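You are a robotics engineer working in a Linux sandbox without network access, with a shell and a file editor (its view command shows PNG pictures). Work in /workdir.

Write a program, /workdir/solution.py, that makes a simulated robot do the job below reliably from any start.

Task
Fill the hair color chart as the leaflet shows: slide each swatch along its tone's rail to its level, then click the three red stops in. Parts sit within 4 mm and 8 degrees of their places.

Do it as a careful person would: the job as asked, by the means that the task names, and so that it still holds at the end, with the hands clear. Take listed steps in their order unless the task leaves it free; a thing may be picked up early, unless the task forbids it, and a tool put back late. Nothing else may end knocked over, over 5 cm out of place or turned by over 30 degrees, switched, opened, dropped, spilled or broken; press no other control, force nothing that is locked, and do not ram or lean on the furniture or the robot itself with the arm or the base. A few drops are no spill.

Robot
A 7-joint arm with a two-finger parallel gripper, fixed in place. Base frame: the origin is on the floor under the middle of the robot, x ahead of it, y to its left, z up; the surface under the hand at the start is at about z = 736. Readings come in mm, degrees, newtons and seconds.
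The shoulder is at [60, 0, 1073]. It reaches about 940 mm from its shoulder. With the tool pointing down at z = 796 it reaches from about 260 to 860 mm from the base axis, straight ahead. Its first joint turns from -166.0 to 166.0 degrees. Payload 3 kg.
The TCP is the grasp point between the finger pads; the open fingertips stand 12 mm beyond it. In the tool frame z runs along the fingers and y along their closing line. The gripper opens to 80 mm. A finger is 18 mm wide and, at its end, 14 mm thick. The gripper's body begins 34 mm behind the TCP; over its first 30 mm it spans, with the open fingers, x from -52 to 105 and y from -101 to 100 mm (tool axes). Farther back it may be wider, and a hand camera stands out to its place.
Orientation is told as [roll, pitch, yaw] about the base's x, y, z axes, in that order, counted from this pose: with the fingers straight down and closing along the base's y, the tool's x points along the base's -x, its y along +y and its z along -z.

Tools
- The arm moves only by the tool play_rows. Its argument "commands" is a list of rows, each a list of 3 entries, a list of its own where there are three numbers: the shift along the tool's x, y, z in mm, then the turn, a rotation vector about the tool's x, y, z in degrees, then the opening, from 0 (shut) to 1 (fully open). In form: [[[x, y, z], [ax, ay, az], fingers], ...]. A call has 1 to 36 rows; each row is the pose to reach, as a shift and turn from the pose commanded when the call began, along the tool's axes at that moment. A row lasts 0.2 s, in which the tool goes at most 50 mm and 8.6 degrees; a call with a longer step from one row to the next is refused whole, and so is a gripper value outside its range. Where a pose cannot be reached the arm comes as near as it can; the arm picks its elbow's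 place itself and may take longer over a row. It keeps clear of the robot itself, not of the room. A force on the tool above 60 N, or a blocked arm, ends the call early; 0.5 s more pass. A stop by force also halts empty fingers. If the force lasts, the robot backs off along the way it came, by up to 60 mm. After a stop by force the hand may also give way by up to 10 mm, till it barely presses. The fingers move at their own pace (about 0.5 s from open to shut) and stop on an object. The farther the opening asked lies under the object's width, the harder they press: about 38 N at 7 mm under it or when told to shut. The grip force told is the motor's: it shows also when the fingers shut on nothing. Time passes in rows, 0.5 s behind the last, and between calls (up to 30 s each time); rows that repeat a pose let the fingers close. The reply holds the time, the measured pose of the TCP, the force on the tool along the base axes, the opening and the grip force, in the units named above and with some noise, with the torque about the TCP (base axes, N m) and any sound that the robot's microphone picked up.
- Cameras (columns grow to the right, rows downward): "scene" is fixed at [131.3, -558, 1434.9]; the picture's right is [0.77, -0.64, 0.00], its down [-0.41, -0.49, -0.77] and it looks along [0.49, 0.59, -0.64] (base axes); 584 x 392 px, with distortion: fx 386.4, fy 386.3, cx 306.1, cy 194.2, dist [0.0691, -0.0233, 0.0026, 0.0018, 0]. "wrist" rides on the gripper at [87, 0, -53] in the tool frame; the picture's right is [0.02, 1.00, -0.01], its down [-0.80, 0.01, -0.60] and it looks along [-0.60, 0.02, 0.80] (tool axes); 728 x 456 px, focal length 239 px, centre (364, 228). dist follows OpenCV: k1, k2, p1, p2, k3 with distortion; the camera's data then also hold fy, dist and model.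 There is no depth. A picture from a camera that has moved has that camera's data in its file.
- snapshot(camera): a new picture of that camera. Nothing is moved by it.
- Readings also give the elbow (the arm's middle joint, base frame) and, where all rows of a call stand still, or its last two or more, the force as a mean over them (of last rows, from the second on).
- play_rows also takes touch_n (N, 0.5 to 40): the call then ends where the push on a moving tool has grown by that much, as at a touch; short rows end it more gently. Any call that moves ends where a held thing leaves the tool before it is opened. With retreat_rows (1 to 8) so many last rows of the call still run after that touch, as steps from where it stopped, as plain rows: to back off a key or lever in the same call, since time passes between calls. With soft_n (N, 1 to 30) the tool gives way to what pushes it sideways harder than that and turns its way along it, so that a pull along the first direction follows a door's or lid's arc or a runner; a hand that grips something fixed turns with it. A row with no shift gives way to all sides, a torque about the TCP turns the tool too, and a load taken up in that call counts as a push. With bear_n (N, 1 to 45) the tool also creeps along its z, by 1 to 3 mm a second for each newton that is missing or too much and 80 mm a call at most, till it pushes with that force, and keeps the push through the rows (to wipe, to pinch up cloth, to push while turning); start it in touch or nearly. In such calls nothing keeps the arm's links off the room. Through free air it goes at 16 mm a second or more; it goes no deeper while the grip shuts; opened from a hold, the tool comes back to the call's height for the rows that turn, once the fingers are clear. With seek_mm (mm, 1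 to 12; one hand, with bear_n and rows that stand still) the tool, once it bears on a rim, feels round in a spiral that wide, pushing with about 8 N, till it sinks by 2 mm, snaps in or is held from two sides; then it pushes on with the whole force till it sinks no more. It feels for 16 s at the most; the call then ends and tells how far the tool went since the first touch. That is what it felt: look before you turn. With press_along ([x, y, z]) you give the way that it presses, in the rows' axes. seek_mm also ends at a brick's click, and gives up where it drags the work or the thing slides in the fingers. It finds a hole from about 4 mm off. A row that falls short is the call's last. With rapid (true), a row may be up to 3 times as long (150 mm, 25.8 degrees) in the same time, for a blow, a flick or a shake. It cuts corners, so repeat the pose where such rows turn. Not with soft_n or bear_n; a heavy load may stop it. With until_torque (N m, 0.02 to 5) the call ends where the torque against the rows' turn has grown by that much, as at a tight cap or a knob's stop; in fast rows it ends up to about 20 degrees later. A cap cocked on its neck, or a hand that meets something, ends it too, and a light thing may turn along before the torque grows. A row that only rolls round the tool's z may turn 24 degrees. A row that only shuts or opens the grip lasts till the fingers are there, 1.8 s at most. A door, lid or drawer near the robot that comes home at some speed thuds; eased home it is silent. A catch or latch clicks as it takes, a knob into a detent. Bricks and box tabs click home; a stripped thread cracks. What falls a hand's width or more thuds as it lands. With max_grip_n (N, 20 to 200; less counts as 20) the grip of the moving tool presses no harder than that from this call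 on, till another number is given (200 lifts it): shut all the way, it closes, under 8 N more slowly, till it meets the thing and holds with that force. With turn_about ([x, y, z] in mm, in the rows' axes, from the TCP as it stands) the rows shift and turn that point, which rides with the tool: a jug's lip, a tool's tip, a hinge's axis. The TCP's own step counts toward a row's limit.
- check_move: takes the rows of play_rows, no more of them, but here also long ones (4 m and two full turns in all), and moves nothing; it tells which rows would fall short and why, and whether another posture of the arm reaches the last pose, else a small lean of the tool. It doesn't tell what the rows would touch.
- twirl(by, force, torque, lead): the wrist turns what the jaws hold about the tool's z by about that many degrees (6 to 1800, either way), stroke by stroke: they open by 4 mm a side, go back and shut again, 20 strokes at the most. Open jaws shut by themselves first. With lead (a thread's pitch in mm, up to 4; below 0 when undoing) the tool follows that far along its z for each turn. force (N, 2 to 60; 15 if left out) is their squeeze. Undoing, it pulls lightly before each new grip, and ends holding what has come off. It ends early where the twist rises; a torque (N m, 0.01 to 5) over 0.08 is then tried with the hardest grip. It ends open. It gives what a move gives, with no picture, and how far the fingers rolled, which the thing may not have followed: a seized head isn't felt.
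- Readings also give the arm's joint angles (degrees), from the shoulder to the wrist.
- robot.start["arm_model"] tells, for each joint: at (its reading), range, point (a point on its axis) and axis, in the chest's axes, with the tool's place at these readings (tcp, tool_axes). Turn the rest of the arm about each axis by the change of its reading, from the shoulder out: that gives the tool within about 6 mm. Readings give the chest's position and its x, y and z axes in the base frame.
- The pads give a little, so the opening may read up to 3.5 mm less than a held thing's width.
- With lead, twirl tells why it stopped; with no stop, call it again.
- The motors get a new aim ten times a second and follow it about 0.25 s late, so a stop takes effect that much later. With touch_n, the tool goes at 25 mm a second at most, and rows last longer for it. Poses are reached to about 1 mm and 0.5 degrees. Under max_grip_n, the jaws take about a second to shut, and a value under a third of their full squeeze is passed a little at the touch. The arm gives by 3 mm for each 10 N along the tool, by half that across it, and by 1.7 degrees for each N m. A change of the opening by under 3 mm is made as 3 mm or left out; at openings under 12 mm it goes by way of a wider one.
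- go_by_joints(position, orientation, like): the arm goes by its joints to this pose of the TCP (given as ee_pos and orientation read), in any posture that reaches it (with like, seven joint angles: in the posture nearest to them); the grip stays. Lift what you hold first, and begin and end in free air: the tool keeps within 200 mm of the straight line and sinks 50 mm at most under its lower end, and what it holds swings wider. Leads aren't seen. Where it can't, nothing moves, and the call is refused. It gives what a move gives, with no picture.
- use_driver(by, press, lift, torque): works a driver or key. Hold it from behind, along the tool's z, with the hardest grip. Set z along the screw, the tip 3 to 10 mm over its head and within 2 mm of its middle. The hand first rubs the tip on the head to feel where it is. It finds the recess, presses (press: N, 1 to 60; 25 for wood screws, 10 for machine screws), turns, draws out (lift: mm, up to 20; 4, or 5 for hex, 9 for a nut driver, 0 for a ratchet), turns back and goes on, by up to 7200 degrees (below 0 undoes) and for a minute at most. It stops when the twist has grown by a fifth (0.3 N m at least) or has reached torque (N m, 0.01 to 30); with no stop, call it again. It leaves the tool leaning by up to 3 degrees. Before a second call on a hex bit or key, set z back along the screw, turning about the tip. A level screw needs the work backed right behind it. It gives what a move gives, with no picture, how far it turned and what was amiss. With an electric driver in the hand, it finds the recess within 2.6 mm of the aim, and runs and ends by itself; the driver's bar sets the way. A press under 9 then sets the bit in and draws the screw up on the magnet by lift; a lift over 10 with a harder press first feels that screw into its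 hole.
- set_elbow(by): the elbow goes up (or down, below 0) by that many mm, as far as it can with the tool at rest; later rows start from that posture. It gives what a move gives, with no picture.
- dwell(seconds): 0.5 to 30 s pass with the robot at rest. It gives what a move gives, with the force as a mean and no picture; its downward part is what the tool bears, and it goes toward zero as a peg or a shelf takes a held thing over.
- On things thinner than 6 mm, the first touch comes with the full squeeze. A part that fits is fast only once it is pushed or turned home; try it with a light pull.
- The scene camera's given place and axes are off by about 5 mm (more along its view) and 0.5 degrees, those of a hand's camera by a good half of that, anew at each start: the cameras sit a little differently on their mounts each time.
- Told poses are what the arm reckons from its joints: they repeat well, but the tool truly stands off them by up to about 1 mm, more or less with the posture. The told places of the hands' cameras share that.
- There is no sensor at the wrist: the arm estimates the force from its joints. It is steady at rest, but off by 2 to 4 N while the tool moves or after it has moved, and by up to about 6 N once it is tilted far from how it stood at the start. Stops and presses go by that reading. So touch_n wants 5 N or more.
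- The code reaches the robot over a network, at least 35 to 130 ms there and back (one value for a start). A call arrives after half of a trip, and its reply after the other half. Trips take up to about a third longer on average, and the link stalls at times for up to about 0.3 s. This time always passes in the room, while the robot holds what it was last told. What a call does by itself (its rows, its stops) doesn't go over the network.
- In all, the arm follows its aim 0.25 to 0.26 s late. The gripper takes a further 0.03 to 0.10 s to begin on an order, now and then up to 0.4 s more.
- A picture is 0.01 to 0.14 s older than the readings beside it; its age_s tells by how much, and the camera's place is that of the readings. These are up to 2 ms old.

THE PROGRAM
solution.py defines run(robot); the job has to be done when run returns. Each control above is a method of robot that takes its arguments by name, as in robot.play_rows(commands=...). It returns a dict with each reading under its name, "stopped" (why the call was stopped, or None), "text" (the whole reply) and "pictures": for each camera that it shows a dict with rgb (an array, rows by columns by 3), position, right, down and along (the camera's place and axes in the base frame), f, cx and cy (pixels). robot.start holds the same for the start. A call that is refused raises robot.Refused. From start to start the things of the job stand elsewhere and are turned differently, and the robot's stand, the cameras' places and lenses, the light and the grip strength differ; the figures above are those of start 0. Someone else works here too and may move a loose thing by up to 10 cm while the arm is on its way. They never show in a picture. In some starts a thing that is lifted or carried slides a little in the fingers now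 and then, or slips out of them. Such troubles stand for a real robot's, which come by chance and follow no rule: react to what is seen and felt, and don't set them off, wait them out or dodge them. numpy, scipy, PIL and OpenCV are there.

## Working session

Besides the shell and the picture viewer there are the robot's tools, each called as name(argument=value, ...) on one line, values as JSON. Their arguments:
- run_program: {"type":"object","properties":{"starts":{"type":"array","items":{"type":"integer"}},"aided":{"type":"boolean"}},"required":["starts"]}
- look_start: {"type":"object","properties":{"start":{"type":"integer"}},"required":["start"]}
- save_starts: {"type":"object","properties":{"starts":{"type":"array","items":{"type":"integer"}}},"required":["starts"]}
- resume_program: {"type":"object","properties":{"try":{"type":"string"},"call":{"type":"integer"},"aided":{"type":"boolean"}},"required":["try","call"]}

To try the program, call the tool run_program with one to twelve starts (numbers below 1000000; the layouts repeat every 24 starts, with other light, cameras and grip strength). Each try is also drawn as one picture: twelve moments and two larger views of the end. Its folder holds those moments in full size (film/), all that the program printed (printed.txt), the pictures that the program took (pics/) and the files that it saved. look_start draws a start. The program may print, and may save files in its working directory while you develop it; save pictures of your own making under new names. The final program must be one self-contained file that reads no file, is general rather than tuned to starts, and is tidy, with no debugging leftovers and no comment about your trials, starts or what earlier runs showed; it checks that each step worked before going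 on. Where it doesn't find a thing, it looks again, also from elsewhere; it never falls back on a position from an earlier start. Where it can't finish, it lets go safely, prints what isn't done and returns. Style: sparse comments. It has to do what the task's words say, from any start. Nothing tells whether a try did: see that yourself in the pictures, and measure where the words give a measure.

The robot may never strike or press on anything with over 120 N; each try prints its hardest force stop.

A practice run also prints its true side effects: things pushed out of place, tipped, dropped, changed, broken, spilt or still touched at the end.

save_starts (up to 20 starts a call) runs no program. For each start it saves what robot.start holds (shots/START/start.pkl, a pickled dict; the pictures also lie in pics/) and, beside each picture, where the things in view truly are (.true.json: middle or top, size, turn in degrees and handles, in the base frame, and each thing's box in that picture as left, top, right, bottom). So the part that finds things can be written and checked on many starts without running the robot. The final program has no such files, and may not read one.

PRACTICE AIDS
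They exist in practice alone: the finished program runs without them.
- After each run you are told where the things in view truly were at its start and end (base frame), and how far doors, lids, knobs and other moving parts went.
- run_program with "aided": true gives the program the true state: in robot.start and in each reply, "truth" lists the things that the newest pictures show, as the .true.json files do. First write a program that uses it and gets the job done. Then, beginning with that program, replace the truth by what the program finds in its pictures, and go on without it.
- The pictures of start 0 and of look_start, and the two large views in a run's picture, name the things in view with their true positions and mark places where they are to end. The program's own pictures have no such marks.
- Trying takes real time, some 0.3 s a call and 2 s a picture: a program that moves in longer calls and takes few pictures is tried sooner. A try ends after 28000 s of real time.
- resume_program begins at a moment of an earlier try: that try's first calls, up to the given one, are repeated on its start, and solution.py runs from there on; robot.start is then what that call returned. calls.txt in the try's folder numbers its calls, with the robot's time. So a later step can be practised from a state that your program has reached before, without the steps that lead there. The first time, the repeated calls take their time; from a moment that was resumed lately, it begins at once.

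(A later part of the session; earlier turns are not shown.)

run_program(starts=[19,1,3,4,6,9], aided=true)

```text
start 19: the program ran to its end; ended at 1706 s after 814 calls; force stops 0; side effects: none; picture: runs/016_start19/film.png
truly, at the start (base frame, mm): color chart board middle [661.0, 38.0, 753.0], turned -82.0 degrees; hair swatch middle [407.0, -79.0, 754.0], turned -6.0 degrees; hair swatch middle [471.0, 116.0, 754.0], turned 140.0 degrees; hair swatch middle [461.0, 237.0, 754.0], turned 153.0 degrees; hair swatch middle [752.0, -226.0, 754.0], turned 156.0 degrees; hair swatch middle [782.0, 261.0, 754.0], turned 3.0 degrees; hair swatch middle [532.0, -450.0, 754.0], turned -16.0 degrees; hair swatch middle [634.0, -162.0, 754.0], turned 95.0 degrees; hair swatch middle [654.0, -328.0, 754.0], turned 169.0 degrees; hair swatch middle [568.0, 276.0, 754.0], turned -135.0 degrees; hair swatch middle [847.0, 347.0, 754.0], turned -65.0 degrees; hair swatch middle [660.0, 239.0, 754.0], turned 62.0 degrees; hair swatch middle [409.0, -366.0, 754.0], turned 26.0 degrees; rail stop middle [499.0, -305.0, 754.0], turned 23.0 degrees; rail stop middle [570.0, 425.0, 754.0], turned 35.0 degrees; rail stop middle [535.0, -135.0, 754.0], turned -64.0 degrees
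truly, at the end (base frame, mm): color chart board middle [661.0, 38.0, 753.0], turned -82.0 degrees; hair swatch middle [716.0, 98.0, 766.0], turned -82.0 degrees; hair swatch middle [645.0, 88.0, 766.0], turned -82.0 degrees; hair swatch middle [573.0, 78.0, 766.0], turned -82.0 degrees; hair swatch middle [721.0, 66.0, 766.0], turned -82.0 degrees; hair swatch middle [782.0, 261.0, 754.0], turned 3.0 degrees; hair swatch middle [532.0, -450.0, 754.0], turned -16.0 degrees; hair swatch middle [634.0, -162.0, 754.0], turned 95.0 degrees; hair swatch middle [654.0, -328.0, 754.0], turned 169.0 degrees; hair swatch middle [568.0, 276.0, 754.0], turned -135.0 degrees; hair swatch middle [847.0, 347.0, 754.0], turned -65.0 degrees; hair swatch middle [660.0, 239.0, 754.0], turned 62.0 degrees; hair swatch middle [409.0, -366.0, 754.0], turned 26.0 degrees; rail stop middle [499.0, -305.0, 754.0], turned 23.0 degrees; rail stop middle [570.0, 425.0, 754.0], turned 35.0 degrees; rail stop middle [535.0, -135.0, 754.0], turned -64.0 degrees
Not fitted: swatch 5C, swatch 5V, swatch 7N, swatch 7C, swatch 7V, swatch 9N, swatch 9C, swatch 9V, the stop of rail N, the stop of rail C, the stop of rail V. Gave up at swatch 5C: the arm doesn't reach it.
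calls 813 real 1523 troubles ['53 test', '251 test', "353 the arm doesn't reach it", "367 the arm doesn't reach it", "389 the arm doesn't reach it", "414 the arm doesn't reach it", "439 the arm doesn't reach it", "464 the arm doesn't reach it", "489 the arm doesn't reach it", "514 the arm doesn't reach it", "539 the arm doesn't reach it", "564 the arm doesn't reach it", "591 the arm doesn't reach it", "615 the arm doesn't reach it", "637 the arm doesn't reach it", "662 the arm doesn't reach it", "687 the arm doesn't reach it", "712 the arm doesn't reach it", "739 the arm doesn't reach it", "761 the arm doesn't reach it", "788 the arm doesn't reach it", "810 the arm doesn't reach it"] {'advance': 28, 'move_aside': 2, 'survey': 2, 'look_around': 6, 'find_fallen': 23, 'follow_board': 1, 'clear_around': 0}
dx -1 -0 -0 -0 -154(87,-12) 423(-111,-12) -197(21,-12) -230(163,-12) -148(35,-12) 324(-222,-12) 242(-146,-12) -472(21,-12) 78(-88,-12)

start 1: the program ran to its end; ended at 1573 s after 964 calls; force stops 0; side effects: none; picture: runs/016_start1/film.png
truly, at the start (base frame, mm): color chart board middle [649.0, 161.0, 749.0], turned -99.0 degrees; hair swatch middle [636.0, 382.0, 750.0], turned 112.0 degrees; hair swatch middle [580.0, -139.0, 750.0], turned 38.0 degrees; hair swatch middle [535.0, -205.0, 750.0], turned 90.0 degrees; hair swatch middle [512.0, 427.0, 750.0], turned -30.0 degrees; hair swatch middle [364.0, 476.0, 750.0], turned -25.0 degrees; hair swatch middle [574.0, 545.0, 750.0], turned 104.0 degrees; hair swatch middle [476.0, -139.0, 750.0], turned 26.0 degrees; hair swatch middle [455.0, 223.0, 750.0], turned -131.0 degrees; hair swatch middle [655.0, -47.0, 750.0], turned 29.0 degrees; hair swatch middle [426.0, 36.0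, 750.0], turned 32.0 degrees; hair swatch middle [727.0, 366.0, 750.0], turned 166.0 degrees; hair swatch middle [386.0, -90.0, 750.0], turned -92.0 degrees; rail stop middle [764.0, -98.0, 750.0], turned 94.0 degrees; rail stop middle [781.0, 500.0, 750.0], turned 161.0 degrees; rail stop middle [658.0, -331.0, 750.0], turned -133.0 degrees
truly, at the end (base frame, mm): color chart board middle [649.0, 161.0, 749.0], turned -99.0 degrees; hair swatch middle [722.0, 203.0, 763.0], turned -99.0 degrees; hair swatch middle [648.0, 215.0, 763.0], turned -99.0 degrees; hair swatch middle [574.0, 228.0, 763.0], turned -100.0 degrees; hair swatch middle [717.0, 171.0, 763.0], turned -99.0 degrees; hair swatch middle [642.0, 183.0, 763.0], turned -100.0 degrees; hair swatch middle [569.0, 195.0, 763.0], turned -100.0 degrees; hair swatch middle [711.0, 138.0, 763.0], turned -100.0 degrees; hair swatch middle [637.0, 151.0, 763.0], turned -100.0 degrees; hair swatch middle [563.0, 163.0, 763.0], turned -100.0 degrees; hair swatch middle [706.0, 106.0, 763.0], turned -100.0 degrees; hair swatch middle [632.0, 118.0, 763.0], turned -99.0 degrees; hair swatch middle [558.0, 130.0, 763.0], turned -100.0 degrees; rail stop middle [722.0, 68.0, 763.0], turned -99.0 degrees; rail stop middle [574.0, 93.0, 763.0], turned -99.0 degrees; rail stop middle [648.0, 80.0, 763.0], turned 80.0 degrees
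The chart is filled and its three stops are in.
calls 963 real 1680 troubles ['123 test', '305 the arm was stopped on its way', '346 test', '471 test', '552 test', '740 the arm was stopped on its way', '760 the arm was stopped on its way', '792 the arm was stopped on its way', '890 test'] {'advance': 35, 'move_aside': 14, 'survey': 1, 'look_around': 16, 'find_fallen': 8, 'follow_board': 2, 'clear_around': 0}
dx -0 0 0 -1 0 0 -0 -0 0 -1 0 1 -0 0 0

start 3: the program ran to its end; ended at 1712 s after 1102 calls; force stops 0; side effects: none; picture: runs/016_start3/film.png
truly, at the start (base frame, mm): color chart board middle [657.0, -56.0, 746.0], turned -95.0 degrees; hair swatch middle [626.0, 135.0, 747.0], turned -120.0 degrees; hair swatch middle [742.0, -241.0, 747.0], turned -70.0 degrees; hair swatch middle [687.0, -382.0, 747.0], turned -100.0 degrees; hair swatch middle [631.0, -464.0, 747.0], turned 146.0 degrees; hair swatch middle [471.0, -50.0, 747.0], turned 133.0 degrees; hair swatch middle [610.0, -295.0, 747.0], turned -126.0 degrees; hair swatch middle [432.0, 99.0, 747.0], turned -41.0 degrees; hair swatch middle [365.0, -301.0, 747.0], turned 1.0 degrees; hair swatch middle [784.0, 330.0, 747.0], turned 3.0 degrees; hair swatch middle [501.0, -256.0, 747.0], turned -83.0 degrees; hair swatch middle [563.0, 289.0, 747.0], turned 62.0 degrees; hair swatch middle [672.0, 203.0, 747.0], turned 61.0 degrees; rail stop middle [388.0, -125.0, 747.0], turned -143.0 degrees; rail stop middle [645.0, 362.0, 747.0], turned 1.0 degrees; rail stop middle [510.0, -335.0, 747.0], turned 3.0 degrees
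truly, at the end (base frame, mm): color chart board middle [657.0, -56.0, 746.0], turned -95.0 degrees; hair swatch middle [731.0, -6.0, 760.0], turned -95.0 degrees; hair swatch middle [651.0, 1.0, 760.0], turned -95.0 degrees; hair swatch middle [572.0, 8.0, 760.0], turned -95.0 degrees; hair swatch middle [727.0, -41.0, 760.0], turned -95.0 degrees; hair swatch middle [649.0, -34.0, 760.0], turned -95.0 degrees; hair swatch middle [570.0, -27.0, 760.0], turned -95.0 degrees; hair swatch middle [724.0, -75.0, 760.0], turned -95.0 degrees; hair swatch middle [646.0, -68.0, 760.0], turned -95.0 degrees; hair swatch middle [566.0, -61.0, 760.0], turned -95.0 degrees; hair swatch middle [721.0, -110.0, 760.0], turned -96.0 degrees; hair swatch middle [642.0, -103.0, 760.0], turned -95.0 degrees; hair swatch middle [563.0, -96.0, 760.0], turned -95.0 degrees; rail stop middle [741.0, -148.0, 760.0], turned 85.0 degrees; rail stop middle [583.0, -134.0, 760.0], turned 85.0 degrees; rail stop middle [662.0, -141.0, 760.0], turned -95.0 degrees
The chart is filled and its three stops are in.
calls 1101 real 1771 troubles ['53 test', '184 test', '197 the fingers meet something on the way down', '210 the fingers meet something on the way down', '288 test', '419 test', '502 test', '583 test', '717 test', '823 test', '870 test', '910 test', '990 test'] {'advance': 41, 'move_aside': 13, 'survey': 1, 'look_around': 19, 'find_fallen': 10, 'follow_board': 3, 'clear_around': 0}
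dx -0 0 0 0 0 1 -0 -0 0 0 1 1 0 1 0

start 4: the program ran to its end; ended at 1190 s after 671 calls; force stops 0; side effects: swatchv on the floor; picture: runs/016_start4/film.png
truly, at the start (base frame, mm): color chart board middle [700.0, 146.0, 744.0], turned -101.0 degrees; hair swatch middle [591.0, -99.0, 745.0], turned -86.0 degrees; hair swatch middle [592.0, -238.0, 745.0], turned -21.0 degrees; hair swatch middle [428.0, 278.0, 745.0], turned 45.0 degrees; hair swatch middle [406.0, -221.0, 745.0], turned -4.0 degrees; hair swatch middle [690.0, 452.0, 745.0], turned 116.0 degrees; hair swatch middle [789.0, 464.0, 745.0], turned 43.0 degrees; hair swatch middle [646.0, 325.0, 745.0], turned 20.0 degrees; hair swatch middle [477.0, 11.0, 745.0], turned 9.0 degrees; hair swatch middle [693.0, -89.0, 745.0], turned 26.0 degrees; hair swatch middle [780.0, 324.0, 745.0], turned -80.0 degrees; hair swatch middle [636.0, -328.0, 745.0], turned 170.0 degrees; hair swatch middle [799.0, 275.0, 745.0], turned 86.0 degrees; rail stop middle [390.0, 1.0, 745.0], turned -29.0 degrees; rail stop middle [693.0, 355.0, 745.0], turned -175.0 degrees; rail stop middle [779.0, -128.0, 745.0], turned 87.0 degrees
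truly, at the end (base frame, mm): color chart board middle [700.0, 146.0, 744.0], turned -101.0 degrees; hair swatch middle [768.0, 182.0, 756.0], turned -101.0 degrees; hair swatch middle [700.0, 195.0, 756.0], turned -101.0 degrees; hair swatch middle [490.0, 104.0, -2.0], turned 147.0 degrees; hair swatch middle [406.0, -221.0, 745.0], turned -4.0 degrees; hair swatch middle [690.0, 452.0, 745.0], turned 116.0 degrees; hair swatch middle [789.0, 464.0, 745.0], turned 43.0 degrees; hair swatch middle [646.0, 325.0, 745.0], turned 20.0 degrees; hair swatch middle [477.0, 11.0, 745.0], turned 9.0 degrees; hair swatch middle [693.0, -89.0, 745.0], turned 26.0 degrees; hair swatch middle [780.0, 324.0, 745.0], turned -80.0 degrees; hair swatch middle [636.0, -328.0, 745.0], turned 170.0 degrees; hair swatch middle [800.0, 279.0, 745.0], turned 90.0 degrees; rail stop middle [390.0, 1.0, 745.0], turned -29.0 degrees; rail stop middle [693.0, 355.0, 745.0], turned -175.0 degrees; rail stop middle [779.0, -128.0, 745.0], turned 87.0 degrees
Not fitted: swatch 3V, swatch 5N, swatch 5C, swatch 5V, swatch 7N, swatch 7C, swatch 7V, swatch 9N, swatch 9C, swatch 9V, the stop of rail N, the stop of rail C, the stop of rail V. Gave up at swatch 3V: it is not found.
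calls 670 real 1195 troubles ['53 test', '131 test', '212 test'] {'advance': 7, 'move_aside': 2, 'survey': 5, 'look_around': 14, 'find_fallen': 24, 'follow_board': 0, 'clear_around': 0}
dx 0 1 41(-120,-758) 376(-139,-11) -249(8,-11) -280(34,-11) -116(-10,-11) 134(-115,-11) 190(-21,-11) -141(-16,-11) 436(-30,-11) -101(12,-11) 130(-218,-11) -277(10,-11) 180(51,-11)

start 6: the program ran to its end; ended at 1439 s after 895 calls; force stops 0; side effects: none; picture: runs/016_start6/film.png
truly, at the start (base frame, mm): color chart board middle [644.0, 54.0, 744.0], turned -76.0 degrees; hair swatch middle [628.0, -321.0, 745.0], turned -24.0 degrees; hair swatch middle [638.0, 380.0, 745.0], turned 40.0 degrees; hair swatch middle [396.0, 310.0, 745.0], turned -151.0 degrees; hair swatch middle [839.0, 284.0, 745.0], turned 14.0 degrees; hair swatch middle [516.0, 460.0, 745.0], turned -122.0 degrees; hair swatch middle [512.0, -327.0, 745.0], turned 128.0 degrees; hair swatch middle [720.0, 254.0, 745.0], turned -90.0 degrees; hair swatch middle [714.0, 332.0, 745.0], turned -104.0 degrees; hair swatch middle [470.0, 171.0, 745.0], turned -164.0 degrees; hair swatch middle [444.0, -107.0, 745.0], turned -157.0 degrees; hair swatch middle [686.0, -226.0, 745.0], turned -138.0 degrees; hair swatch middle [421.0, 1.0, 745.0], turned -12.0 degrees; rail stop middle [353.0, -137.0, 745.0], turned -120.0 degrees; rail stop middle [615.0, 203.0, 745.0], turned 133.0 degrees; rail stop middle [743.0, -134.0, 745.0], turned 32.0 degrees
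truly, at the end (base frame, mm): color chart board middle [644.0, 55.0, 744.0], turned -76.0 degrees; hair swatch middle [691.0, 118.0, 756.0], turned -76.0 degrees; hair swatch middle [623.0, 101.0, 756.0], turned -76.0 degrees; hair swatch middle [554.0, 83.0, 756.0], turned -76.0 degrees; hair swatch middle [698.0, 89.0, 756.0], turned -76.0 degrees; hair swatch middle [631.0, 71.0, 756.0], turned -76.0 degrees; hair swatch middle [562.0, 54.0, 756.0], turned -76.0 degrees; hair swatch middle [705.0, 59.0, 756.0], turned -76.0 degrees; hair swatch middle [638.0, 41.0, 756.0], turned -76.0 degrees; hair swatch middle [569.0, 24.0, 756.0], turned -76.0 degrees; hair swatch middle [713.0, 29.0, 756.0], turned -76.0 degrees; hair swatch middle [646.0, 11.0, 756.0], turned -76.0 degrees; hair swatch middle [577.0, -6.0, 756.0], turned -76.0 degrees; rail stop middle [606.0, -32.0, 756.0], turned 104.0 degrees; rail stop middle [674.0, -14.0, 756.0], turned -76.0 degrees; rail stop middle [741.0, 3.0, 756.0], turned 104.0 degrees
The chart is filled and its three stops are in.
calls 894 real 1462 troubles ['53 test', '212 test', '296 test', '436 test', '511 test', '679 test', '831 test'] {'advance': 30, 'move_aside': 8, 'survey': 2, 'look_around': 13, 'find_fallen': 10, 'follow_board': 3, 'clear_around': 0}
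dx 0 0 0 -0 0 -0 -0 1 -0 0 1 0 1 0 0

start 9: the program ran to its end; ended at 2345 s after 1306 calls; force stops 0; side effects: none; picture: runs/016_start9/film.png
truly, at the start (base frame, mm): color chart board middle [523.0, 452.0, 750.0], turned -44.0 degrees; hair swatch middle [692.0, 267.0, 750.0], turned -142.0 degrees; hair swatch middle [470.0, 685.0, 750.0], turned 133.0 degrees; hair swatch middle [286.0, 709.0, 750.0], turned -96.0 degrees; hair swatch middle [419.0, 760.0, 750.0], turned -140.0 degrees; hair swatch middle [432.0, 227.0, 750.0], turned 42.0 degrees; hair swatch middle [763.0, 346.0, 750.0], turned 119.0 degrees; hair swatch middle [153.0, 437.0, 750.0], turned -125.0 degrees; hair swatch middle [635.0, 172.0, 750.0], turned 10.0 degrees; hair swatch middle [738.0, 92.0, 750.0], turned 125.0 degrees; hair swatch middle [617.0, 82.0, 750.0], turned -160.0 degrees; hair swatch middle [370.0, 572.0, 750.0], turned -44.0 degrees; hair swatch middle [128.0, 670.0, 750.0], turned -81.0 degrees; rail stop middle [523.0, 18.0, 751.0], turned 42.0 degrees; rail stop middle [331.0, 352.0, 751.0], turned 113.0 degrees; rail stop middle [701.0, 380.0, 751.0], turned 58.0 degrees
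truly, at the end (base frame, mm): color chart board middle [522.0, 452.0, 750.0], turned -44.0 degrees; hair swatch middle [529.0, 534.0, 762.0], turned -44.0 degrees; hair swatch middle [478.0, 481.0, 762.0], turned -44.0 degrees; hair swatch middle [428.0, 429.0, 762.0], turned -44.0 degrees; hair swatch middle [552.0, 512.0, 762.0], turned -44.0 degrees; hair swatch middle [501.0, 460.0, 762.0], turned -44.0 degrees; hair swatch middle [450.0, 407.0, 762.0], turned -44.0 degrees; hair swatch middle [575.0, 490.0, 762.0], turned -44.0 degrees; hair swatch middle [524.0, 437.0, 762.0], turned -44.0 degrees; hair swatch middle [473.0, 384.0, 762.0], turned -44.0 degrees; hair swatch middle [598.0, 468.0, 762.0], turned -45.0 degrees; hair swatch middle [547.0, 415.0, 762.0], turned -44.0 degrees; hair swatch middle [496.0, 362.0, 762.0], turned -44.0 degrees; rail stop middle [535.0, 354.0, 763.0], turned 136.0 degrees; rail stop middle [637.0, 459.0, 763.0], turned 136.0 degrees; rail stop middle [586.0, 407.0, 763.0], turned -44.0 degrees
The chart is filled and its three stops are in.
calls 1305 real 2265 troubles ['53 test', '124 test', '305 test', '411 test', '427 the arm was stopped on its way', '472 test', '760 test', '859 test', '1032 test', '1077 test', '1186 test', '1260 test'] {'advance': 38, 'move_aside': 11, 'survey': 5, 'look_around': 27, 'find_fallen': 25, 'follow_board': 3, 'clear_around': 0}
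dx -0 0 1 -0 -1 -0 -0 -0 0 -1 -0 -0 0 0 -0
```

```bash
cd /workdir && ls && cat build.sh && wc -l src/*.py
```

```text
ba.pkl
ba.py
ba2.py
ba3.py
ba4.py
build.sh
cl.py
dl.py
ed.py
ev
fallen.pkl
gl.py
gl2.py
lay.py
lg
lib.py
mont.py
old
orthoboard.npy
pics
rl.py
runs
shots
show.py
solution.py
src
st.py
start0
t1.py
t10.py
t11.py
t12.py
t13.py
t2.py
t3.py
t4.py
t5.py
t6.py
t7.py
t7ref.py
t8.py
t9.py
tl.py
v
#!/bin/bash
# ./build.sh [final]
cd /workdir
cat src/[0-9]*.py > lib.py
if [ "$1" = final ]; then cp lib.py solution.py; else cat lib.py src/debug.py $1 > solution.py; fi
python -c "import solution"
  161 src/10_base.py
   64 src/20_view.py
  150 src/30_arm.py
  209 src/40_board.py
  150 src/50_parts.py
  153 src/55_fallen.py
  115 src/58_grasps.py
  262 src/60_bench.py
  322 src/70_job.py
   42 src/collect.py
   41 src/collect2.py
   72 src/debug.py
   22 src/droptest.py
   20 src/lean.py
   33 src/motion0.py
 1816 total
```

```bash
cd /workdir && cat src/10_base.py src/20_view.py src/30_arm.py
```

```text
"""Fills the hair color chart: twelve swatches slid along their rails, then three stops clicked in.

Lengths are in mm and angles in degrees. The sizes of the chart and its parts are nominal:
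they are multiplied by a scale that is measured on the board.
"""
import copy
import itertools
from contextlib import suppress
from dataclasses import dataclass
from functools import lru_cache, partial

import cv2
import numpy as np
from scipy import ndimage
from scipy.optimize import least_squares, minimize
from scipy.spatial.transform import Rotation

UP = np.array([0.0, 0.0, 1.0])
TABLE_GUESS = 740.0

LEVELS, TONES = "3579", "NCV"
LABELS = [level + tone for level in LEVELS for tone in TONES]
STOP = "stop"

# Board frame: origin in the middle of the printed face, x along the rails toward their pockets.
BOARD_HALF, BOARD_THICKNESS = (114.5, 129.5), 12.0
RAIL_Y = {"N": 85.0, "C": 12.0, "V": -61.0}
LEVEL_X = {"3": -52.0, "5": -20.0, "7": 12.0, "9": 44.0}
POCKET_X = 77.4

# Part frame: origin in the middle of the top face, x along it, a swatch's hair toward -y.
# Boxes are given by two opposite corners; the first box is the one that is gripped.
PART_HEIGHT = 26.0
SWATCH_BOXES = np.array([[[-15.8, -6.5, -22], [15.8, 6.5, 0]],
                         [[-15.8, -11, -26], [15.8, 11, -22]],
                         [[-12, -54, -23], [12, -6.5, -13.5]]])
STOP_BOXES = np.array([[[-12.0, -6, -18], [12, 6, 0]],
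                       [[-16, -11, -26], [16, 11, -18]]])
HAIR_SIDE = ((10, -6.5, -14.5), (12, -25, -15.5), (11.5, -40, -18), (7, -53, -21))

# Outlines of the printed characters, 100 units high, around their middles.
GLYPHS = {
    "3": "-8,50 -15,48 -23,43 -29,36 -33,25 -15,23 -12,30 -4,35 5,35 11,31 13,24 12,16 6,10 -9,9 "
         "-9,-6 3,-6 11,-10 15,-15 15,-26 7,-33 -3,-34 -12,-29 -16,-21 -35,-23 -30,-37 -20,-46 "
         "-8,-50 9,-50 25,-42 33,-30 35,-20 31,-9 25,-3 13,2 22,6 28,12 32,21 31,30 27,40 16,48 9,50",
    "5": "-29,50 -32,-6 -14,-5 -6,1 4,1 13,-5 15,-12 15,-23 12,-29 4,-34 -8,-33 -13,-29 -17,-22 "
         "-35,-24 -29,-38 -24,-43 -13,-48 -4,-50 6,-49 17,-46 26,-40 33,-28 35,-11 32,-1 25,9 13,15 "
         "-2,16 -14,11 -12,35 29,35 29,50",
    "7": "-34,50 -34,34 15,34 -4,4 -13,-16 -17,-29 -19,-50 1,-50 2,-31 6,-18 16,6 34,34 34,50",
    "9": "-7,50 -22,45 -29,36 -33,27 -33,8 -28,-3 -22,-9 -15,-13 2,-13 16,-5 13,-22 7,-31 -1,-34 "
         "-9,-33 -15,-25 -32,-27 -27,-39 -18,-47 -6,-50 4,-49 18,-43 28,-29 33,-12 34,2 33,16 28,34 "
         "19,44 9,49 | -3,35 7,33 13,22 13,9 8,3 3,0 -4,0 -12,5 -15,14 -15,22 -13,28 -8,34",
    "N": "-43,50 -43,-50 -24,-50 -25,26 19,-50 43,-50 43,50 24,50 25,-26 -19,50",
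    "C": "-13,48 -30,40 -41,25 -46,4 -43,-20 -34,-36 -19,-46 -3,-50 9,-50 21,-47 36,-38 46,-23 29,-16 "
         "23,-26 14,-33 -1,-34 -12,-31 -18,-26 -23,-16 -26,-4 -26,6 -20,23 -15,29 -5,34 9,34 22,27 "
         "28,18 45,23 36,38 21,47 6,50",
    "V": "47,50 26,50 0,-32 -26,50 -47,50 -10,-50 10,-50",
}


class Trouble(Exception):
    """A step did not work out."""


def turn(vector):
    return Rotation.from_rotvec(np.asarray(vector, float), degrees=True).as_matrix()


def rotvec(matrix):
    return Rotation.from_matrix(matrix).as_rotvec(degrees=True)


def yawed(yaw):
    c, s = np.cos(np.radians(yaw)), np.sin(np.radians(yaw))
    return np.array([[c, -s, 0], [s, c, 0], [0, 0, 1.0]])


def heading(vector):
    return np.degrees(np.arctan2(vector[1], vector[0]))


def wrap(degrees, middle=0.0):
    return (degrees - middle + 180) % 360 - 180 + middle


def norm(vector):
    return np.linalg.norm(vector, axis=-1)


def unit(vector):
    return vector / np.maximum(norm(vector), 1e-9)[..., None]


def angle(a, b):
    return np.degrees(np.arccos(np.clip((unit(a) * unit(b)).sum(-1), -1, 1)))


def corners(box):
    return np.array(list(itertools.product(*np.transpose(box))), float)


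def lattice(box, step):
    """Points all over a box's surface."""
    low, high = np.array(box, float)
    ticks = [np.linspace(a, b, int(np.ceil((b - a) / step)) + 1) for a, b in zip(low, high)]
    points = np.stack(np.meshgrid(*ticks), -1).reshape(-1, 3)
    return points[((points == low) | (points == high)).any(1)]


def box_distance(points, box):
    """Distance of points from a box, negative inside it."""
    out = np.maximum(box[0] - points, points - box[1])
    return norm(np.maximum(out, 0)) + np.minimum(out.max(-1), 0)


def raster(half_x, half_y, pitch):
    """Points of the xy plane, laid out as the pixels of a picture seen from above."""
    nx, ny = int(round(half_x / pitch)), int(round(half_y / pitch))
    x, y = np.meshgrid(np.arange(-nx, nx + 1), np.arange(ny, -ny - 1, -1))
    return np.stack([x, y, 0 * x], -1) * float(pitch)


def standardized(values):
    return unit(values - values.mean(-1, keepdims=True))


def blur(image, sigma):
    return cv2.GaussianBlur(image, (0, 0), sigma)


@dataclass
class Frame:
    p: np.ndarray
    R: np.ndarray

    def __call__(self, points):
        return np.asarray(points, float) @ self.R.T + self.p

    def __matmul__(self, other):
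        return Frame(self(other.p), self.R @ other.R)

    def inverse(self):
        return Frame(-self.p @ self.R, self.R.T)

    def local(self, points):
        return (points - self.p) @ self.R

    def shifted(self, by):
        return Frame(self.p + by, self.R)

    def at_height(self, z):
        return self.shifted(UP * (z - self.p[2]))

    def nudged(self, shift, by=(0, 0, 0)):
        return self @ Frame(np.asarray(shift, float), turn(by))

    @property
    def yaw(self):
        return heading(self.R[:, 0])


def finger_boxes(opening):
    """Pads and flared upper parts of the fingers, in the tool frame."""
    y = opening / 2
    one = [[[-9, y, -7], [9, y + 14, 12]], [[-10, y + 8, -36], [10, y + 28, -9]]]
    return one + [[[a[0], -b[1], a[2]], [b[0], -a[1], b[2]]] for a, b in one]


class View:
    """A picture with the camera that took it."""

    def __init__(self, picture):
        self.rgb = np.asarray(picture["rgb"], np.float32)
        self.gray = self.rgb.mean(2)
        u, _, vt = np.linalg.svd(np.array([picture[axis] for axis in ("right", "down", "along")]).T)
        self.camera = Frame(np.array(picture["position"], float), u @ vt)
        self.focal = np.array([picture["f"], picture.get("fy", picture["f"])])
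        self.centre = np.array([picture["cx"], picture["cy"]]) - 0.5
        self.distortion = picture.get("dist")
        self.clear = np.ones(self.gray.shape, np.float32)

    def corrected(self, fix):
        view = copy.copy(self)
        view.camera = self.camera.nudged(fix[:3], fix[3:])
        return view

    def project(self, points):
        local = self.camera.local(points)
        xy = local[..., :2] / np.maximum(local[..., 2:], 1.0)
        if self.distortion is not None:
            r2 = np.minimum((xy ** 2).sum(-1, keepdims=True), 1.5)
            xy = xy * (1 + self.distortion[0] * r2 + self.distortion[1] * r2 ** 2)
        return np.clip(xy * self.focal + self.centre, -9999, 9999)

    def rays(self, pixels):
        xy = (np.asarray(pixels) - self.centre) / self.focal
        return unit(np.concatenate([xy, np.ones_like(xy[..., :1])], -1) @ self.camera.R.T)

    def on_level(self, pixels, z):
        rays = self.rays(pixels)
        return self.camera.p + rays * (z - self.camera.p[2]) / np.minimum(rays[..., 2:], -1e-3)

    def sample(self, image, points):
        pixels = self.project(points).astype(np.float32)
        if pixels.ndim == 2:
            return cv2.remap(image, pixels[None], None, cv2.INTER_LINEAR)[0]
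        return cv2.remap(image, pixels, None, cv2.INTER_LINEAR)

    def shows(self, points):
        return self.sample(self.clear, np.reshape(points, (-1, 3))).min() > 0.99

    def pixel_size(self, point):
        """The side of a pixel on a level surface at this point."""
        pixels = self.project(point + np.array([[0, 0, 0], [1, 0, 0], [0, 1, 0]]))
        return 1 / np.sqrt(abs(np.linalg.det(pixels[1:] - pixels[0])) + 1e-4)

    def paint(self, image, points, value):
        hull = cv2.convexHull(np.round(self.project(points)).astype(np.int32))
        cv2.fillConvexPoly(image, hull, value)

    def hide_hand(self, tool, opening):
        for box in finger_boxes(opening) + [[[-22, -100, -60], [22, 100, -35]]]:
            self.paint(self.clear, tool(corners(np.array(box) + [[-2], [2]])), 0)


FINGERS_DOWN = np.diag([-1.0, 1.0, -1.0])
HAND_POINTS = np.vstack([lattice(box, 12) for box in (
    [[-22, -100, -60], [22, 100, -34]], [[-32, -103, -105], [32, 103, -60]],
    [[-52, -30, -105], [-22, 30, -45]], [[65, -20, -90], [97, 20, -47]],
    [[97, -20, -90], [110, 20, -58]], [[-60, -60, -250], [60, 60, -105]])])


def upright(p, yaw):
    return Frame(np.array(p, float), yawed(yaw) @ FINGERS_DOWN)


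def lean_of(tool):
    """The turn that takes straight-down fingers to those of this pose."""
    axis = np.cross(-UP, tool.R[:, 2])
    return unit(axis) * np.degrees(np.arctan2(norm(axis), -tool.R[2, 2]))


class Arm:
    """Moves the tool to poses in the base frame and takes pictures with the hand's camera."""

    def __init__(self, robot):
        self.robot = robot
        self.reading = robot.start
        self.aim = self.tool
        self.opening = self.width
        self.sounds = []
        self.passed = self.aim.p
        self.camera_fix = np.zeros(6)
        self.mount = self.tool.inverse() @ View(robot.start["pictures"]["wrist"]).camera
        self.shoulder = np.array(robot.start["chest position"]) + [60, 0, 0]

    @property
    def tool(self):
        tilt = Rotation.from_euler("xyz", self.reading["orientation"], degrees=True).as_matrix()
        return Frame(np.array(self.reading["ee_pos"], float), tilt @ FINGERS_DOWN)

    @property
    def width(self):
        return self.reading["gripper_width"]

    @property
    def force(self):
        return np.array(self.reading["ft_force"])

    def azimuth(self, p):
        return heading(p - self.shoulder)

    def radius(self, p):
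        return norm((p - self.shoulder)[..., :2])

    def polar(self, radius, azimuth, z):
        return self.shoulder * [1, 1, 0] + yawed(azimuth) @ [radius, 0, z]

    def posture(self, tool):
        """The distance from shoulder to wrist and the last joint's angle at this pose, roughly."""
        along = tool.R[:, 2]
        out = tool.p - self.shoulder
        out = unit(out - along * (out @ along))
        stretch = norm(tool.p - 207 * along - 88 * out - self.shoulder)
        return stretch, wrap(-heading([-out @ tool.R[:, 0], -out @ tool.R[:, 1]]), -45)

    def reaches(self, tool, stretch_limit=714):
        stretch, roll = self.posture(tool)
        return 225 < stretch < stretch_limit and -200 < roll < 110

    def path(self, start, goal, step):
        """Poses along a straight way that rounds the base and keeps the wrist within its turn."""
        leans = [lean_of(pose) for pose in (start, goal)]
        spins = [wrap(heading(-turn(-lean) @ pose.R[:, 0]) - self.azimuth(pose.p), 45)
                 + self.azimuth(pose.p) for lean, pose in zip(leans, (start, goal))]
        nearest = min(self.radius(start.p), self.radius(goal.p), 400)

        def between(t):
            p = start.p + t * (goal.p - start.p)
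            p = self.polar(max(self.radius(p), nearest), self.azimuth(p), p[2])
            lean = turn(leans[0] + t * (leans[1] - leans[0]))
            return Frame(p, lean @ yawed(spins[0] + t * (spins[1] - spins[0])) @ FINGERS_DOWN)

        fine = [between(t) for t in np.linspace(0, 1, 11)]
        pace = max(max(norm(b.p - a.p) / step, norm(rotvec(a.R.T @ b.R)) / 7.5)
                   for a, b in zip(fine, fine[1:]))
        count = max(1, int(np.ceil(10 * pace - 1e-6)))
        return [between((k + 1) / count) for k in range(count)]

    def rows(self, poses):
        return [[self.aim.local(pose.p).tolist(), rotvec(self.aim.R.T @ pose.R).tolist(),
                 float(np.clip(self.opening / 80, 0, 1))] for pose in poses]

    def can_get_to(self, goal):
        poses = self.path(self.aim, goal, 40)
        rows = self.rows(poses[::-1 - len(poses) // 36][::-1])
        return "would fall short" not in self.robot.check_move(commands=rows)

    def play(self, poses, **options):
        """Runs through the poses; False if the arm stopped early, for a cause near `passed`."""
        for first in range(0, len(poses), 36):
            batch = poses[first:first + 36]
            self.reading = self.robot.play_rows(commands=self.rows(batch), **options)
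            if self.reading.get("heard"):
                self.sounds.append(str(self.reading["heard"]))
            if self.reading["stopped"]:
                way = np.array([pose.p for pose in [self.aim] + batch])
                self.passed = way[max(norm(way - self.tool.p).argmin() - 2, 0)]
                self.aim = self.tool
                return False
            self.aim = batch[-1]
            self.passed = self.aim.p
        return True

    def move(self, goal, step=40, **options):
        return self.play(self.path(self.aim, goal, step), **options)

    def fly(self, goals):
        """A move through free air, after which the aim is squared with the readings."""
        stops, step = [self.aim] + list(goals), 40 if self.opening else 20
        poses = [pose for a, b in zip(stops, stops[1:]) for pose in self.path(a, b, step)]
        if not self.play(poses + poses[-1:]):
            raise Trouble("the arm was stopped on its way")
        twist = rotvec(self.aim.R.T @ self.tool.R)
        arrived = norm(self.tool.p - self.aim.p) < 4 and norm(twist) < 2
        self.aim = Frame(self.tool.p, self.aim.R @ turn(twist * (0.25 if arrived else 1)))
        return arrived

    def feel(self, goal, force=7, step=5):
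        """A straight move that ends at a touch; True if it met nothing."""
        start = self.aim
        arrived = self.move(goal, step, touch_n=force)
        if not arrived:
            way = unit(goal.p - start.p)
            self.aim = Frame(start.p + way * ((self.tool.p - start.p) @ way), goal.R)
        return arrived

    def grip(self, opening):
        self.opening = opening
        self.play([self.aim] * 5)

    def look(self):
        view = View(self.robot.snapshot(camera="wrist")["pictures"]["wrist"])
        tool = view.camera @ self.mount.inverse()
        view = view.corrected(self.camera_fix)
        view.hide_hand(tool, self.width)
        return view

    def viewpoint(self, target, yaw, distance, pitch=0.0, off_axis=15.0):
        """The tool's pose from which the camera sees the target clear of the fingers."""
        tool = Frame(np.zeros(3), yawed(yaw) @ turn([0, pitch, 0]) @ FINGERS_DOWN)
        sight = (tool @ self.mount).nudged([0, 0, 0], [off_axis, 0, 0])
        return tool.shifted(target - sight([0, 0, distance]))
```

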